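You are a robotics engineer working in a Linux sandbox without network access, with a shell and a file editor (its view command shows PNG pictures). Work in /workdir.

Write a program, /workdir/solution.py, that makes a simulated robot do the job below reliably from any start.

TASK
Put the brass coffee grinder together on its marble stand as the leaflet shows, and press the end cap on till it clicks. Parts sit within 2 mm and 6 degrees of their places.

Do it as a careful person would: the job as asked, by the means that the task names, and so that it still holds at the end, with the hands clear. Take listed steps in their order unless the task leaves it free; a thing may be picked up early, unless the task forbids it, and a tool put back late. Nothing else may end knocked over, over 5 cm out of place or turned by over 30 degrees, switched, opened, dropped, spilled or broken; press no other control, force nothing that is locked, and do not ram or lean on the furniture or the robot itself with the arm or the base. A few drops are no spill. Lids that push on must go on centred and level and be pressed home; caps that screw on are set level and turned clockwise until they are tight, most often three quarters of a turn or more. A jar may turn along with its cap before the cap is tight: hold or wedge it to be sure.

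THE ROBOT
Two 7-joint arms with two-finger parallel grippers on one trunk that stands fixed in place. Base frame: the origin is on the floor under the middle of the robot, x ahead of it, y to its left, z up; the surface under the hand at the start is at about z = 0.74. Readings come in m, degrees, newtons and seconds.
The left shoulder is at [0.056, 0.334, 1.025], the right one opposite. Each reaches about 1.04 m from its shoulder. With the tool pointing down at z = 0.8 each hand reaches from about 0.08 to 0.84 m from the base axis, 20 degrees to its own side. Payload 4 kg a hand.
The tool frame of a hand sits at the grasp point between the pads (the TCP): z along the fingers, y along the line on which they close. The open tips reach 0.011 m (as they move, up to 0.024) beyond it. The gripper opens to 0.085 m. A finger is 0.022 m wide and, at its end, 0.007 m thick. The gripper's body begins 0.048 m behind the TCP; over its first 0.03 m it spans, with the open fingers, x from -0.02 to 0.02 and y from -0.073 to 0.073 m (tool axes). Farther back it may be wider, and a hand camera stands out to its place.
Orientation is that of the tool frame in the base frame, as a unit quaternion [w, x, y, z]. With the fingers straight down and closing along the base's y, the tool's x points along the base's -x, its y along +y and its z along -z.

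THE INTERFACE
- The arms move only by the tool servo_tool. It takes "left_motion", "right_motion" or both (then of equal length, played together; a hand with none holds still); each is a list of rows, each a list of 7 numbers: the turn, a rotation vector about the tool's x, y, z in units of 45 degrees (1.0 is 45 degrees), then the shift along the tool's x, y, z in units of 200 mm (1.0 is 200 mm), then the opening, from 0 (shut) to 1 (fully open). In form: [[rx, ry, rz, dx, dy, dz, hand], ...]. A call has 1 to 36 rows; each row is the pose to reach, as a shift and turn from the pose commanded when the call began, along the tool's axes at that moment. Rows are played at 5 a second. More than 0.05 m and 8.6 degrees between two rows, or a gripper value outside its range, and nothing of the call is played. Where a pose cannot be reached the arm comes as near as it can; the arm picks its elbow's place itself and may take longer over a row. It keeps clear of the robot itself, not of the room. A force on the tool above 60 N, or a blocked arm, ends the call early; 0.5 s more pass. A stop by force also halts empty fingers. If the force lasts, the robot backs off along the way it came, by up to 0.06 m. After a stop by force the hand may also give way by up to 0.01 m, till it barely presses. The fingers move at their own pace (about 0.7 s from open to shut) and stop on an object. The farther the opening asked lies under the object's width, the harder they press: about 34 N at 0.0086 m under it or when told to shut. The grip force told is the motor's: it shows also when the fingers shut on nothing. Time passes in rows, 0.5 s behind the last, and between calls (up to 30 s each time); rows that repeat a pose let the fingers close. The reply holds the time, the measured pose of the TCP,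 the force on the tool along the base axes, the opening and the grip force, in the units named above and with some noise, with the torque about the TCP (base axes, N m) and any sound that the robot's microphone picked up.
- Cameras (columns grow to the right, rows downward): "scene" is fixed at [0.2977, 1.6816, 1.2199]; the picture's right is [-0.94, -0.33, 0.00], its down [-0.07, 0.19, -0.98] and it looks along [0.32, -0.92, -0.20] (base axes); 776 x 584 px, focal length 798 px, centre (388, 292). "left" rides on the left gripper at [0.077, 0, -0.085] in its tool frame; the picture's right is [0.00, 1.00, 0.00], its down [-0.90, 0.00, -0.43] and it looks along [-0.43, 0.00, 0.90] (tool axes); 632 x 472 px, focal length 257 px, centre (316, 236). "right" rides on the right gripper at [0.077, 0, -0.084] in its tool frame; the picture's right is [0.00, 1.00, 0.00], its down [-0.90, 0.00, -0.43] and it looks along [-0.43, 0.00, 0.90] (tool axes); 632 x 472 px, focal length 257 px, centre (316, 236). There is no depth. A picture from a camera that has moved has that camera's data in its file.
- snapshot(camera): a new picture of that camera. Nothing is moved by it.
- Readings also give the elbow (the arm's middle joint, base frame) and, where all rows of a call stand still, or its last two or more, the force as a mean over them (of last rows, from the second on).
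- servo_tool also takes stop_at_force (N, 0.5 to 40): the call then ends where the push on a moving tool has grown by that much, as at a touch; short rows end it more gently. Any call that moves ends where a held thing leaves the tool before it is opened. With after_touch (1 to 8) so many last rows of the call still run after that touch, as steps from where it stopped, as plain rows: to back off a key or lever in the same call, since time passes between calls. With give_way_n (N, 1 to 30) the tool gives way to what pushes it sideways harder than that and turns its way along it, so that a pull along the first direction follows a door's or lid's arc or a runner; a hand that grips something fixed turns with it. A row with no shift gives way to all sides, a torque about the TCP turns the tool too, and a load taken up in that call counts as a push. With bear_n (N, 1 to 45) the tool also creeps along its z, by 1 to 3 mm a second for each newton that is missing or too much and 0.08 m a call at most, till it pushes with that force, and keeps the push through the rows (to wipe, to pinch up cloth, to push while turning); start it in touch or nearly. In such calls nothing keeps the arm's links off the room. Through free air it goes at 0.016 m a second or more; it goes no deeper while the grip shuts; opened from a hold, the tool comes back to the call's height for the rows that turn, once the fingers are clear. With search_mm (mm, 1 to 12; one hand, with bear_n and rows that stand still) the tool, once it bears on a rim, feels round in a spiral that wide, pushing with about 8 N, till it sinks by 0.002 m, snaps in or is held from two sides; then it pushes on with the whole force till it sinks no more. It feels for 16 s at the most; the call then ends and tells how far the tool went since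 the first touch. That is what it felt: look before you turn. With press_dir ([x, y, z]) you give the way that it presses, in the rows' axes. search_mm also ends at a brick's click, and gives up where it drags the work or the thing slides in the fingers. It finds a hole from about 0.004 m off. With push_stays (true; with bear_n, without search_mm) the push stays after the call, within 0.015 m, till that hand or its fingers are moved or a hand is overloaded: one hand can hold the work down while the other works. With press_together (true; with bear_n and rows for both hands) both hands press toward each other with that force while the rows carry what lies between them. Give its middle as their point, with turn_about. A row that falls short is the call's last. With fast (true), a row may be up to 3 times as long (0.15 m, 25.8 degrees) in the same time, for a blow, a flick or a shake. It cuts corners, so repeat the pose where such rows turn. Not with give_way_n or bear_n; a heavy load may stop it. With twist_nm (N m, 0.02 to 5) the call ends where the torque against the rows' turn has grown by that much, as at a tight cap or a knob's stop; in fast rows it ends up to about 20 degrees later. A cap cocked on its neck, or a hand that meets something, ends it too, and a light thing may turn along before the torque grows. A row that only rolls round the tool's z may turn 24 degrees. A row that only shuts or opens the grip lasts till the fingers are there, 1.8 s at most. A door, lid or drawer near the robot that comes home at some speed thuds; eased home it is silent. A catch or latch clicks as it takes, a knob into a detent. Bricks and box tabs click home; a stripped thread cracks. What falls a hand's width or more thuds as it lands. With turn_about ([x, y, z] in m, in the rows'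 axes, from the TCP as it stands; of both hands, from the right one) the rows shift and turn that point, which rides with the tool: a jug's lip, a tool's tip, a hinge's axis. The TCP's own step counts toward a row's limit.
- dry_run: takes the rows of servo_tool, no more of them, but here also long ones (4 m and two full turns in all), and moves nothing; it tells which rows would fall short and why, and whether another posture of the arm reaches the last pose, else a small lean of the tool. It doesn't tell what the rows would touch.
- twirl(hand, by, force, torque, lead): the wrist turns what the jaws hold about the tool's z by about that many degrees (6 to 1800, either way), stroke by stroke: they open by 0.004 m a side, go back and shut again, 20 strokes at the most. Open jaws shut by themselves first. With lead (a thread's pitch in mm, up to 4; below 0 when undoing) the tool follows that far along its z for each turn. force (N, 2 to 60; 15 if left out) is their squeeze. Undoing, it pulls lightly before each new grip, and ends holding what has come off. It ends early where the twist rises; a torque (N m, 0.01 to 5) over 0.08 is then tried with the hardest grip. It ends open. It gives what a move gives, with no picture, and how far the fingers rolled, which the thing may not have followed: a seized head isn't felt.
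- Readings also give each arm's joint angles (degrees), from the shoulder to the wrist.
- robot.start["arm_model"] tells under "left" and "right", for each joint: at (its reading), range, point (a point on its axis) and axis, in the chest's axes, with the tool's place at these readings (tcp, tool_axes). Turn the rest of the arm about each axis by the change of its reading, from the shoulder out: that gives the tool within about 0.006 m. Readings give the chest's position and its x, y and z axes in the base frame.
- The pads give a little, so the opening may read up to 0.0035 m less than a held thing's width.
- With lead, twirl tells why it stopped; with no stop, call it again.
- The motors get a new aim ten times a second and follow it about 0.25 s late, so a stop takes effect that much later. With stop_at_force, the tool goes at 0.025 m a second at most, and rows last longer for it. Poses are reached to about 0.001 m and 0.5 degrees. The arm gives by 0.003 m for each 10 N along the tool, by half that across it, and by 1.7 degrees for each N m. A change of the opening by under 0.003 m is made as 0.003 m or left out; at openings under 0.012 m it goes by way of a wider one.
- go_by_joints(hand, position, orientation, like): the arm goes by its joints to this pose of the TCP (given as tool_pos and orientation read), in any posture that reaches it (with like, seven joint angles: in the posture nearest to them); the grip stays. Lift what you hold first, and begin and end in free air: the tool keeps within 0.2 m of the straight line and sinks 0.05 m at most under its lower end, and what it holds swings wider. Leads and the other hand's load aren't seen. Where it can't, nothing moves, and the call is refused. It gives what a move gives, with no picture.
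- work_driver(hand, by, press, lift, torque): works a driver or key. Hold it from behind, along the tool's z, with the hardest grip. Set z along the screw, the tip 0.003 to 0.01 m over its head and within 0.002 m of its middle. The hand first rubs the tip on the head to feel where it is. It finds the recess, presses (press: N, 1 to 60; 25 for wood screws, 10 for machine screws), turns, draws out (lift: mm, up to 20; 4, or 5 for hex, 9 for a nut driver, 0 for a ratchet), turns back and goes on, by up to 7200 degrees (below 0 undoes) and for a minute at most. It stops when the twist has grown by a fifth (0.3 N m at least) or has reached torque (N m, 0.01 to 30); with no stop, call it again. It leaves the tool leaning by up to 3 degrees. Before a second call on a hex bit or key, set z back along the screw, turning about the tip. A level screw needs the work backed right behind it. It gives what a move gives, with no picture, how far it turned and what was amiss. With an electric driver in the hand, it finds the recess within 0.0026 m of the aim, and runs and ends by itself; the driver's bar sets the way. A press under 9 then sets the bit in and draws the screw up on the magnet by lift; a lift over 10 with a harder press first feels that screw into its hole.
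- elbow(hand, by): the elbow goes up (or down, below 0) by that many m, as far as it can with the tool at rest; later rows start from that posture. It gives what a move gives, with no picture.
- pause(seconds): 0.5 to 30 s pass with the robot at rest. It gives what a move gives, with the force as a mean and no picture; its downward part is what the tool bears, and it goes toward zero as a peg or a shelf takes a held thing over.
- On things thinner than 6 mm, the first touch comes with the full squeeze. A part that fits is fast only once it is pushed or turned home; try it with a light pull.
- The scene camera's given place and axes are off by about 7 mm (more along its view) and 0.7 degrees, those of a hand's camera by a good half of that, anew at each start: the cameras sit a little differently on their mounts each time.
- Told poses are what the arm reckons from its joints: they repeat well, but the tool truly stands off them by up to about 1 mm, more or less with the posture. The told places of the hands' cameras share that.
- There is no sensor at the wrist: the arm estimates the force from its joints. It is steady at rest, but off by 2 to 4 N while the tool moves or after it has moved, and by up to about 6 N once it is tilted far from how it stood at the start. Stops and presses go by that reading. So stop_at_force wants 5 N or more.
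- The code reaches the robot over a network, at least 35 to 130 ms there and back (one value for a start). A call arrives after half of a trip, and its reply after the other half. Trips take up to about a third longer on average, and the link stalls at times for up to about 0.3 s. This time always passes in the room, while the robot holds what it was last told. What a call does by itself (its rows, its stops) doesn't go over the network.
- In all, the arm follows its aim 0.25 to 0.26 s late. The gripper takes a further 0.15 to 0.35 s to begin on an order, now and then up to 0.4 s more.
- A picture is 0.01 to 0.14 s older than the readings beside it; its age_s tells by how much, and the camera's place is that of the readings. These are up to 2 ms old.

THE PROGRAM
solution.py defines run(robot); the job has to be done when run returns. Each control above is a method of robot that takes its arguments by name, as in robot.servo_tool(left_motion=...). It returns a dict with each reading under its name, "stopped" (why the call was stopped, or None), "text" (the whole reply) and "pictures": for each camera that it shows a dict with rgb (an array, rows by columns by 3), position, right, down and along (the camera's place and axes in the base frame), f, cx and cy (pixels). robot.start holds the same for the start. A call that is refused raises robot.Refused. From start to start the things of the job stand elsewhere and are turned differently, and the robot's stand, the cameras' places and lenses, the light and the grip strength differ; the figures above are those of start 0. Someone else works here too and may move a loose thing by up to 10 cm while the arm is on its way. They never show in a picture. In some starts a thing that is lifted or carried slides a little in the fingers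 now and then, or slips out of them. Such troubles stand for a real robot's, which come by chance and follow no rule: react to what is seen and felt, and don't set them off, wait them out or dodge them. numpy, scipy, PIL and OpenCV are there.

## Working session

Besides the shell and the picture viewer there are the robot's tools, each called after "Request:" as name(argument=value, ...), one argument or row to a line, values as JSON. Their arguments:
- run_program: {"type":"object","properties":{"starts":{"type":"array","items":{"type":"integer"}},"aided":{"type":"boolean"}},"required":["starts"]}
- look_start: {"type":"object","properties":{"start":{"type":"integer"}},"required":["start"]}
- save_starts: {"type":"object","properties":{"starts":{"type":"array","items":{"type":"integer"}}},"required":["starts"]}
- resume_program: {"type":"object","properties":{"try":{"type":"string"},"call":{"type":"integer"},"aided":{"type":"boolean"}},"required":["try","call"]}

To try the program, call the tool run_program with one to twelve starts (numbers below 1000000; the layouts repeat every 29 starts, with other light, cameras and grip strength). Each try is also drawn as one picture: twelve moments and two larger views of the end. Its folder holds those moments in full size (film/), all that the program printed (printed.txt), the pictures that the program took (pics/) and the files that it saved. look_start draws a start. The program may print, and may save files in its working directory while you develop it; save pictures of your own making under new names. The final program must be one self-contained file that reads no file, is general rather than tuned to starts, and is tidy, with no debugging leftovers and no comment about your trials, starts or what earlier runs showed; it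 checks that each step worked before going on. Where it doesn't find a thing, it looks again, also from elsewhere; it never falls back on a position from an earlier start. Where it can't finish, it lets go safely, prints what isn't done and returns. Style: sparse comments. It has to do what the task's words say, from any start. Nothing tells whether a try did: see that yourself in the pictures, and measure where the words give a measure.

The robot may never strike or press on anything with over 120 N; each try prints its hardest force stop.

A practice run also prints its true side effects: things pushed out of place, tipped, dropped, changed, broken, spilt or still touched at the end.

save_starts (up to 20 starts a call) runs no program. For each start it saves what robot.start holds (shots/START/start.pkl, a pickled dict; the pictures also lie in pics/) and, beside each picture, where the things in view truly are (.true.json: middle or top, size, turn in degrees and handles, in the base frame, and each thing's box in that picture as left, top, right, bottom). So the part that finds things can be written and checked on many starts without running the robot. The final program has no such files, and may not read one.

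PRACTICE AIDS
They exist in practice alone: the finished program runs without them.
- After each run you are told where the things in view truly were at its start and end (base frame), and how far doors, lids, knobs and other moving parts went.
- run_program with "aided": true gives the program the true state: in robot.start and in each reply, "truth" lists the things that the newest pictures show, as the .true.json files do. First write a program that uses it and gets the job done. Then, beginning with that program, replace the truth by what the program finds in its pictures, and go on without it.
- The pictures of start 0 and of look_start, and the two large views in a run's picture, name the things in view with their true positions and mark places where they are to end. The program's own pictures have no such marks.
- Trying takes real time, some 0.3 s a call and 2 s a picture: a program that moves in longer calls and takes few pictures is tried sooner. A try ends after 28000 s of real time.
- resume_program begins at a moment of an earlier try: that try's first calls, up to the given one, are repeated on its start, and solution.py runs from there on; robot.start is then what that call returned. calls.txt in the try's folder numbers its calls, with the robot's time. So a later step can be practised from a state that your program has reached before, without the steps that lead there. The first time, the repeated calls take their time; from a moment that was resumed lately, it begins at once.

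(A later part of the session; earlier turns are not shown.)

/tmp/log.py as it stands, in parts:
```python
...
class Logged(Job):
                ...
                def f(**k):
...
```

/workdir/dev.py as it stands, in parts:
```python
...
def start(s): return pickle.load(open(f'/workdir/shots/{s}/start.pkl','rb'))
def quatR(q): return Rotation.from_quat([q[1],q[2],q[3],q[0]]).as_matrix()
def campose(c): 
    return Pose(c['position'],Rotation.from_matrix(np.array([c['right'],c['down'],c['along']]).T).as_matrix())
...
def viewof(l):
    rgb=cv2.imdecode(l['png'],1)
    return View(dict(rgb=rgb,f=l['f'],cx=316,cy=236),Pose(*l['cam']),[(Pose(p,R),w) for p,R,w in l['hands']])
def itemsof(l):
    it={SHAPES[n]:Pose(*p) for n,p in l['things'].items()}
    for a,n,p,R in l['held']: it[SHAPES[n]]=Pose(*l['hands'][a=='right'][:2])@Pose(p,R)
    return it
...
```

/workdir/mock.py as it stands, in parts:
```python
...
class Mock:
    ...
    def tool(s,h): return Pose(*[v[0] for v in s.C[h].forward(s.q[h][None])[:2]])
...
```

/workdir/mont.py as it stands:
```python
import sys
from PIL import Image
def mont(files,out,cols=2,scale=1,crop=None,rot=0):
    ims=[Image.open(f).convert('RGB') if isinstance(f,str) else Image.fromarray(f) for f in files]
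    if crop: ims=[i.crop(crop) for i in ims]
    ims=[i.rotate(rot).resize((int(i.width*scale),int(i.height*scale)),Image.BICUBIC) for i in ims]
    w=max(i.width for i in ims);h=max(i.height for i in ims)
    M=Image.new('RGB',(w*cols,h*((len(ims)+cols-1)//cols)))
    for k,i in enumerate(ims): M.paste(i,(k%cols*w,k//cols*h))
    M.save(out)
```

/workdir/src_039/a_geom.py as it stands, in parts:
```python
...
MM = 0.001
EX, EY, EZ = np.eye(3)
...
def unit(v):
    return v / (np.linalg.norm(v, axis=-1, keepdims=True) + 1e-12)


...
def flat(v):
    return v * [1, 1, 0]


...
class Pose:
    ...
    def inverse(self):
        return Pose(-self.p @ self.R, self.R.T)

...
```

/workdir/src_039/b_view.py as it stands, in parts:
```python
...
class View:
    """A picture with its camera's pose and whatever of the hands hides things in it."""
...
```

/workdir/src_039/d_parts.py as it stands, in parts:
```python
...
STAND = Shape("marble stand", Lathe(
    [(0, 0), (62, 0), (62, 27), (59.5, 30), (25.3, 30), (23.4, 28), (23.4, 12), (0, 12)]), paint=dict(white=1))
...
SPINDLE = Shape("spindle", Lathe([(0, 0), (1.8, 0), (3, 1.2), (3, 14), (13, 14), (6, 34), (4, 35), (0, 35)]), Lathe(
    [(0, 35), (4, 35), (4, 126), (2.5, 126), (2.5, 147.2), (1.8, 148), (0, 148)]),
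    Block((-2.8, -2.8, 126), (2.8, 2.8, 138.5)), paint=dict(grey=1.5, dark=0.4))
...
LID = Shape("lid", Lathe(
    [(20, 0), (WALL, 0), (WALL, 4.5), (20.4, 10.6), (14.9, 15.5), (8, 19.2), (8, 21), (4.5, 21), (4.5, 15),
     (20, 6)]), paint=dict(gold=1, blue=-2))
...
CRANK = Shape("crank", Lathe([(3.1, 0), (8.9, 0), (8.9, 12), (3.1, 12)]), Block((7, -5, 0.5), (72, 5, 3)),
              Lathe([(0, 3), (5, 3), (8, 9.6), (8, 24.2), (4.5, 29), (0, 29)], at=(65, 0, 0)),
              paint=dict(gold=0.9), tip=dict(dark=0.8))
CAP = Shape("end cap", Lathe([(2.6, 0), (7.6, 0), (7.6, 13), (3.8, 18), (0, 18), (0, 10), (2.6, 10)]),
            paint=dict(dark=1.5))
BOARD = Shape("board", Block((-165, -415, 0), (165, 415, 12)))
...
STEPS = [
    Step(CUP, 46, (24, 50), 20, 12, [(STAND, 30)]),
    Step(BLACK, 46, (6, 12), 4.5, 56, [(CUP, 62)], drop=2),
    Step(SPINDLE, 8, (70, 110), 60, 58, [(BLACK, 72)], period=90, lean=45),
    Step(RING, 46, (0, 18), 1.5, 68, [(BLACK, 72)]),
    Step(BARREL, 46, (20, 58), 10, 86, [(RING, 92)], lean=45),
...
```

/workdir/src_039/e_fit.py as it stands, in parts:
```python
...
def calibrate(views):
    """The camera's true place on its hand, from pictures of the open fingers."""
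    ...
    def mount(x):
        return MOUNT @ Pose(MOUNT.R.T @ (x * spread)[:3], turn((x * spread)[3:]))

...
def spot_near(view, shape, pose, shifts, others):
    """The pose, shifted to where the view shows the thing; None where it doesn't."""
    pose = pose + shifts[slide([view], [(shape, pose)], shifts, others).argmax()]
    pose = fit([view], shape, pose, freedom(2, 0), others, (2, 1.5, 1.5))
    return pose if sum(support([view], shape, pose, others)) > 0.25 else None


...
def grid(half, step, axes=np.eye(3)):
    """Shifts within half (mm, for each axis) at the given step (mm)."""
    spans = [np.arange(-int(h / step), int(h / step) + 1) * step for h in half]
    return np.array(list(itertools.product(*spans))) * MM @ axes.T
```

```bash
cd /workdir && export OMP_NUM_THREADS=1 && cat > t66.py <<'E'
from dev import *
import sys,os
def load(run,name):
    c=json.load(open(f'{run}/pics/{name}.json')); rgb=cv2.imread(f'{run}/pics/{name}.png')[...,::-1]
    return dict(c,rgb=rgb)
def measure(run,s,stand,last=16):
    S=start(s); names=sorted(f[:-4] for f in os.listdir(run+'/pics') if f.endswith('.png') and 'scene' not in f and not f.startswith('000'))
    told={};mount={}
    for h in ('left','right'):
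        told[h]=Pose(S[h+'_tool_pos'],quatR(S[h+'_orientation'])).inverse()@campose(S['pictures'][h])
        own=[load(run,n) for n in names if n.endswith(h)][:3]
        mount[h]=calibrate([View(c,campose(c),[]) for c in own])
    parts=[st for st in STEPS if st.part not in (SPINDLE,CRANK)]
    base=Pose(stand); items=[(STAND,base)]+[(st.part,base+st.seat*EZ) for st in parts]
    rows={st.part:[] for st in parts}
    for n in names[-last:]:
        h=n.split('_')[1]; c=load(run,n); tool=campose(c)@told[h].inverse()
        v=View(c,tool@mount[h],[(tool,0.04)])
        foot=spot_near(v,STAND,base,grid((6,6,3),1),items)
        if not foot: continue
        its=[(sh,p+(foot.p-base.p)) for sh,p in items]
        for sh,p in its[1:]:
            q=spot_near(v,sh,p,grid((2.5,2.5,1.5),0.5),its)
            if q and np.linalg.norm(flat(q.p-foot.p))<4*MM:
                side=unit(np.cross(EZ,q.p-v.camera.p)); rows[sh].append([*side[:2],side@(q.p-foot.p)*1000])
    print(run)
    for sh,r in rows.items():
        r=np.array(r)
        if len(r)<2: print('  ',sh.name,'-'); continue
        x=np.linalg.lstsq(np.vstack([r[:,:2],0.1*np.eye(2)]),np.r_[r[:,2],0,0],rcond=None)[0]
        print('  ',sh.name,len(r),x.round(1),'|%.1f|'%np.linalg.norm(x),'resid %.2f'%np.std(r[:,:2]@x-r[:,2]),'sv',np.linalg.svd(r[:,:2])[1].round(1))
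measure('runs/039_start5004',5004,[0.623,0.041,0.752])
measure('runs/039_start5007',5007,[0.453,-0.103,0.740])
E
python t66.py
```

```text
runs/039_start5004
   cup 11 [ 1.8 -2.5] |3.1| resid 0.45 sv [3.1 1.1]
   black bearing 8 [ 0.  -1.4] |1.4| resid 1.31 sv [2.7 0.7]
   burr ring 14 [-0.3 -1.3] |1.3| resid 1.17 sv [3.5 1.4]
   barrel 15 [-0.5 -0.8] |1.0| resid 0.35 sv [3.6 1.5]
   copper bearing 13 [-0.6 -0.9] |1.1| resid 0.10 sv [3.3 1.4]
   lid 14 [-0.6 -0.4] |0.7| resid 0.04 sv [3.4 1.5]
   red collar 7 [-0.7 -0.6] |0.9| resid 0.22 sv [2.6 0. ]
   end cap 5 [-0.4  0.2] |0.5| resid 0.34 sv [2.1 0.8]
runs/039_start5007
   cup 11 [-1.4 -2.1] |2.5| resid 0.61 sv [3.  1.3]
   black bearing 2 [-0.7 -4. ] |4.1| resid 0.74 sv [1.4 0. ]
   burr ring 13 [-0.1  0. ] |0.1| resid 0.14 sv [3.3 1.5]
   barrel 14 [0.4 0.4] |0.5| resid 0.14 sv [3.4 1.5]
   copper bearing 8 [-0.1 -0.3] |0.3| resid 0.39 sv [2.7 0.7]
   lid 14 [ 0.  -0.1] |0.1| resid 0.13 sv [3.4 1.5]
   red collar 9 [-0.8 -0.9] |1.2| resid 0.36 sv [2.8 1.2]
   end cap 4 [0.3 0.1] |0.3| resid 0.01 sv [1.8 0.8]
```

```bash
cd /workdir && export OMP_NUM_THREADS=1 && cat > t67.py <<'E'
from dev import *
def est(views,items,part,pose,ref,refpose):
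    sides,offs=[0.1*EX,0.1*EY],[0,0]
    for v in views:
        foot=spot_near(v,ref,refpose,grid((6,6,3),1),items)
        if not foot: continue
        its=[(s,p+(foot.p-refpose.p)) for s,p in items]
        q=spot_near(v,part,pose+(foot.p-refpose.p),grid((2.5,2.5,1.5),0.5),its)
        if q and np.linalg.norm(flat(q.p-foot.p))<4*MM:
            sides.append(unit(np.cross(EZ,q.p-v.camera.p))); offs.append(sides[-1]@(q.p-foot.p))
    return np.linalg.lstsq(np.array(sides),offs,rcond=None)[0][:2]*1000,len(offs)-2
out=[]
for f in sorted(glob.glob('runs/03[4-8]_*/log.pkl')):
    L=pickle.load(open(f,'rb'))
    if len(L[-1]['placed'])<10: continue
    I=[l for l in L if len(l['placed'])==9 and 'inspect' in l['tag'] and 'end cap' in l['things'] and not l['held'] and 'aim_crank' not in l['tag']][-2:]
    t={}
    for l in I: t.update(l['truth'])
    if len(I)<2 or not all(k in t for k in('end cap','marble stand','domed lid')): continue
    it=itemsof(I[0]); items=[(s,p) for s,p in it.items() if s is not BOARD]; V=[viewof(l) for l in I]
    c=lambda k:np.array(t[k]['centre'][:2])*1000
    a,n=est(V,items,CAP,it[CAP],STAND,it[STAND]); b,m=est(V,items,CAP,it[CAP],LID,it[LID]); d,k=est(V,items,LID,it[LID],STAND,it[STAND])
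    out.append(np.r_[c('end cap')-c('marble stand'),a,b,d,c('end cap')-c('domed lid'),c('domed lid')-c('marble stand'),n,m,k]); print(f.split('/')[1],out[-1].round(1),flush=True)
o=np.array(out); rms=lambda x:np.sqrt(max(0,(x**2).sum(1).mean()-1/3))
print(len(o),'cap now',rms(o[:,:2]),'after stand-ref',rms(o[:,:2]-o[:,2:4]),'after lid-ref',rms(o[:,:2]-o[:,4:6]),'mean of both',rms(o[:,:2]-(o[:,2:4]+o[:,4:6])/2),'lid now',rms(o[:,10:12]),'lid resid',rms(o[:,10:12]-o[:,6:8]),'cap-lid',rms(o[:,8:10]),rms(o[:,8:10]-o[:,4:6]))
pickle.dump(o,open('conc4.pkl','wb'))
E
timeout 560 python t67.py
```

```text
034_start2024 [ 2.   0.   0.8 -0.2  0.5  0.5  0.4 -0.8  1.   1.   1.  -1.   2.   2.   2. ]
034_start2040 [ 0.  -1.  -0.1 -0.6 -0.1  0.6  0.  -1.2  0.   1.   0.  -2.   2.   2.   2. ]
034_start3003 [ 2.  -1.   2.2 -0.4 -0.1  0.1  2.3 -0.5  0.  -1.   2.   0.   2.   2.   2. ]
034_start3021 [ 1.   0.   0.7  0.1 -0.   0.6  0.8 -0.5  0.   1.   1.  -1.   2.   2.   2. ]
034_start3034 [ 1.  -2.   1.6 -2.5  0.3  0.5  1.3 -2.9  0.   0.   1.  -2.   2.   2.   2. ]
034_start3097 [ 1.   2.   0.4  1.8 -0.3 -0.2  0.8  1.9  0.   0.   1.   2.   2.   2.   2. ]
035_start3007 [ 0.  -1.  -0.3 -0.6 -0.6  0.2  0.1 -1.1  0.   0.   0.  -1.   2.   2.   2. ]
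035_start3023 [ 1.   0.   0.6  0.2 -0.2 -0.3  0.7  0.3  0.   0.   1.   0.   2.   2.   2. ]
035_start3027 [ 1.  -1.   1.8 -2.6  0.9 -0.3  0.9 -2.3  1.  -1.   0.   0.   2.   2.   2. ]
035_start3045 [ 1.  -1.   1.7 -1.   0.4  0.5  1.4 -1.5  0.   1.   1.  -2.   2.   2.   2. ]
035_start3052 [ 0.  -1.   0.  -0.6 -0.4  0.4  0.5 -0.9 -1.   0.   1.  -1.   2.   2.   2. ]
035_start3061 [ 1.  -1.   0.8 -1.2  0.3 -0.2  0.6 -1.1  0.   0.   1.  -1.   2.   2.   2. ]
035_start3065 [ 2.   0.   1.4 -0.6  0.3  0.6  1.  -1.3  1.   1.   1.  -1.   2.   2.   2. ]
035_start3073 [ 2.  -2.   1.1 -2.   0.1 -0.   1.1 -2.   1.   0.   1.  -2.   2.   2.   2. ]
035_start3096 [ 1.   1.   1.5  0.8  0.7 -0.3  0.7  0.9  1.   0.   0.   1.   2.   2.   2. ]
035_start3098 [ 1.   1.   0.6  0.8 -0.1 -0.1  0.7  0.8  0.   0.   1.   1.   2.   2.   2. ]
036_start4002 [ 3.   0.   3.4  0.1  1.5 -0.3  2.1  0.5  1.   0.   2.   0.   2.   2.   2. ]
036_start4005 [ 0.   1.   0.3  1.5 -0.2  0.7  0.5  0.7  0.   1.   0.   0.   2.   2.   2. ]
036_start4011 [ 2.   0.   1.8 -0.5  0.7  0.1  1.  -0.5  0.   0.   2.   0.   2.   2.   2. ]
036_start4017 [ 1.  -1.   0.9 -0.7 -0.2  0.4  1.1 -1.   0.   0.   1.  -1.   2.   2.   2. ]
036_start4020 [ 1.   0.   0.5 -0.   0.1  0.   0.2  0.2  0.   0.   1.   0.   2.   2.   2. ]
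036_start4023 [ 1.   0.   0.4 -0.7  0.4 -0.3  0.1 -0.2  1.   0.   0.   0.   2.   2.   2. ]
036_start4026 [ 1.   0.   0.7  0.   0.2 -0.4  0.5  0.3  0.   0.   1.   0.   2.   2.   2. ]
036_start4029 [ 1.   1.   1.   0.1  0.5  0.3  0.6 -0.2  0.   1.   1.   0.   2.   2.   2. ]
036_start4030 [ 0.  -1.   0.3 -0.5 -0.3 -0.3  0.4 -0.2  0.  -1.   0.   0.   2.   2.   2. ]
036_start4033 [ 1.   0.   1.  -0.2  0.2  0.1  0.8 -0.3  0.   0.   1.   0.   2.   2.   2. ]
037_start4002 [ 0.   0.   0.6  0.5 -0.2  0.   0.8  0.4 -1.   0.   1.   0.   2.   2.   2. ]
037_start4014 [ 2.  -2.   1.7 -1.5  0.9 -0.8  0.7 -1.1  1.  -1.   1.  -1.   2.   2.   2. ]
037_start4034 [ 2.  -1.   1.1 -1.6  0.4 -0.8  0.7 -0.9  1.  -1.   1.   0.   2.   2.   2. ]
037_start4035 [ 1.   0.   0.6 -0.5 -0.2  0.2  0.5 -0.   0.   0.   1.   0.   2.   2.   2. ]
037_start4036 [ 0.   0.   0.6 -0.7 -0.2  0.2  0.6 -0.8 -1.   0.   1.   0.   2.   2.   2. ]
037_start4037 [ 2.   0.   1.4 -0.3  0.8  0.1  0.7 -0.3  1.  -1.   1.   1.   2.   2.   2. ]
037_start4038 [ 2.  -1.   1.9 -1.7  0.8 -1.3  1.2 -0.4  1.  -1.   1.   0.   2.   2.   2. ]
037_start4039 [ 0.   0.   0.5  0.  -0.3  0.6  0.7 -0.4 -1.   0.   1.   0.   2.   2.   2. ]
037_start4040 [1.  2.  0.7 1.4 0.5 1.1 0.2 0.3 1.  1.  0.  1.  2.  2.  2. ]
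037_start4041 [ 0.   0.  -0.2 -0.2 -0.   0.  -0.2 -0.2  0.   0.   0.   0.   2.   2.   2. ]
037_start4042 [ 2.   0.   1.3 -0.3  0.6 -0.6  0.9  0.5  1.   0.   1.   0.   2.   2.   2. ]
038_start4008 [ 0.   0.   0.1  0.3 -0.1  0.1  0.2 -0.   0.   0.   0.   0.   2.   2.   2. ]
038_start4043 [ 0.   1.   0.6  0.5 -0.3 -0.4  0.7  0.6 -1.   0.   1.   1.   2.   2.   2. ]
038_start4044 [ 1.   0.   0.5 -0.5  0.  -0.2  0.4 -0.4  0.   0.   1.   0.   2.   2.   2. ]
038_start4045 [ 0.   1.   0.4  0.7 -0.1  0.1  0.5  0.5  0.   0.   0.   1.   2.   2.   2. ]
038_start4046 [ 1.   1.   1.1  1.  -0.2  0.4  1.3  0.5  0.   1.   1.   0.   2.   2.   2. ]
038_start4047 [-1.  -1.  -1.5 -1.7 -0.3 -0.  -1.2 -1.6  0.   0.  -1.  -1.   2.   2.   2. ]
038_start4049 [ 1.  -2.   0.  -0.5 -0.2 -0.4  0.2 -0.2  0.  -1.   1.  -1.   2.   2.   2. ]
038_start4050 [ 0.   0.  -0.3 -0.7  0.3  0.7 -0.6 -1.5  0.   1.   0.  -1.   2.   2.   2. ]
038_start4051 [ 0.   0.  -0.1 -0.6 -0.4 -0.3  0.3 -0.3  0.   0.   0.   0.   2.   2.   2. ]
038_start4052 [ 1.   0.   0.3 -0.   0.3  0.4 -0.1 -0.2  0.   0.   1.   0.   2.   2.   2. ]
038_start4053 [ 0.   0.  -0.1 -0.1  0.8  0.3 -0.8 -0.5  1.   0.  -1.   0.   2.   2.   2. ]
48 cap now 1.4288690166235205 after stand-ref 0.43808491709370745 after lid-ref 1.2363760526997654 mean of both 0.6653528775806296 lid now 1.1636866703140785 lid resid 0.4381021835633907 cap-lid 0.6614378277661477 0.1504180944138723
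```

```bash
cd /workdir && md5sum solution.py final_039.py && wc -l solution.py src/*.py && cat build.sh && grep -n "def settle" -A75 solution.py
```

```text
4fe8c2cec7f93fb203b8711022e305e0  solution.py
4fe8c2cec7f93fb203b8711022e305e0  final_039.py
  2123 solution.py
   122 src/a_geom.py
   145 src/b_view.py
   154 src/c_shapes.py
   113 src/d_parts.py
   181 src/e_fit.py
   119 src/f_arm.py
   266 src/g_rig.py
   233 src/h_plan.py
   248 src/i_find.py
   562 src/j_job.py
  4266 total
#!/bin/bash
# build.sh [final|log|stress]
cd /workdir
python - "$@" <<'P'
import glob,sys,re
s='\n\n'.join(open(f).read().strip('\n')+'\n' for f in sorted(glob.glob('src/[a-z]_*.py')))
if sys.argv[1]!='final': s+=f"\n\nAIDED = {sys.argv[1]=='aided'}\n"+open('aid.py').read().replace('@STRESS@',open('stress.txt').read() if sys.argv[1]=='stress' else '{}')
else:
    s=s.replace("    def note(self, *a):\n        pass\n\n","")
    s=re.sub(r'(?m)^ *self\.note\(.*\n','',s); assert 'note(' not in s
out=sys.argv[2] if len(sys.argv)>2 else 'solution.py'
open(out,'w').write(s); compile(s,out,'exec'); print(s.count('\n'),'lines')
P
1963:    def settle(self, arm, step, seated):
1964-        """Sets the part on its seat and lets go; where it stays high, lifts it a little and tries again."""
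1965-        for attempt in range(4):
1966-            seated = self.lower(arm, step, seated)
1967-            if self.height(arm) < step.seat + step.drop + (4 if step.part is CAP else 1.8) * MM:
1968-                if step.part in BODY:
1969-                    self.centre(arm, step)
1970-                grasp, released = arm.in_hand.inverse(), arm.tool @ arm.in_hand
1971-                self.remember(step.part, Pose(self.seat(step).p, seated.R))
1972-                self.let_go(arm)
1973-                seen = self.inspect(arm, step)
1974-                if seen is None:
1975-                    self.lose(step.part, seated.p)
1976-                    raise Trouble(f"the {step.part.name} is not to be seen on its seat")
1977-                high, tilt, _ = seen
1978-                if step.part is CAP or (high < 2.5 * MM and tilt < 8) or attempt > 1:
1979-                    self.placed.append(step.part)
1980-                    if step.part in (CRANK, CAP):
1981-                        self.aim_crank(arm)
1982-                    return
1983-                self.close_on(arm, step, grasp, Pose(seated.p + high * EZ, released.R))
1984-            above = [entry for _, entry in step.guides if entry > self.height(arm) - 0.004]
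1985-            self.move(arm, arm.tool + (min(above, default=self.height(arm)) + HOVER - self.height(arm)) * EZ, step=0.01)
1986-            self.measure_hold(arm)
1987-        raise Trouble(f"the {step.part.name} does not go down on its seat")
1988-
1989-    def aim_crank(self, arm):
1990-        """Where the crank points amiss, leads its knob round between loose fingers, on past its play, and back."""
1991-        knob, loose, play, way = SPARE_GRIPS[CRANK], 0.003, 12.0, 0
1992-        for _ in range(4):
1993-            seen = self.inspect(arm, CRANK_STEP)
1994-            if seen is None:
1995-                break
1996-            yaw = seen[2]
1997-            if abs(yaw) < 2.5:
1998-                return
1999-            seated, play, way = self.things[CRANK], np.clip(play - way * yaw, 0, 20), -np.sign(yaw)
2000-            poses = [Pose(seated.p, spin(EZ, t) @ seated.R) for t in (*np.linspace(yaw, way * play, 5), 0)]
2001-            grasps = [Pose(knob.at + 0.012 * EZ - fingertip(knob.width) * R[:, 2], R)
2002-                      for R in (leaning(heading, lean) for heading in (0, 180) for lean in (0, 25, 50))]
2003-            paths = [[poses[0] @ grasp.back(BACK_OFF)] + [pose @ grasp for pose in poses] for grasp in grasps]
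2004-            arm, path, posture = self.easiest(paths, knob.wide, self.obstacles(CRANK))
2005-            arm.opening = knob.wide
2006-            self.make_room(arm, *path)
2007-            self.travel(arm, path[0], posture)
2008-            if self.feel(arm, path[1], step=0.005) < 3 * MM:
2009-                self.grip(arm, knob.width + loose)
2010-                self.move(arm, *path[2:], step=0.003)
2011-                self.grip(arm, knob.wide)
2012-            self.move(arm, arm.tool.back(BACK_OFF), step=0.02)
2013-        print("The crank may still point amiss.")
2014-
2015-    def press_cap(self):
2016-        """Presses on the cap with shut fingertips."""
2017-        top = self.things[CAP].to_world((CAP.height + fingertip(0)) * EZ)
2018-        paths = [[Pose(top + rise * EZ, leaning(heading, 0)) for rise in (0.04, 0.015)] for heading in HEADINGS]
2019-        arm, path, posture = self.easiest(paths, 0, self.obstacles())
2020-        arm.opening = 0
2021-        self.make_room(arm, *path)
2022-        self.travel(arm, path[0], posture)
2023-        self.feel(arm, Pose(top, path[0].R))
2024-        self.push(arm, arm.tool.p[2] - top[2] + 4 * MM)
2025-        self.move(arm, path[0])
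2026-
2027-    def fit_part(self, step):
2028-        self.tried, slid = [], False
2029-        for attempt in range(12):
2030-            try:
2031-                self.level_stand()
2032-                arm = next((a for a in self.arms if a.held), None)
2033-                if arm and (slid or attempt % 3 == 2):
2034-                    slid = False
2035-                    self.put_down(arm)
2036-                elif arm := arm or self.fetch(step):
2037-                    self.insert(arm, step)
2038-            except Trouble as trouble:
```

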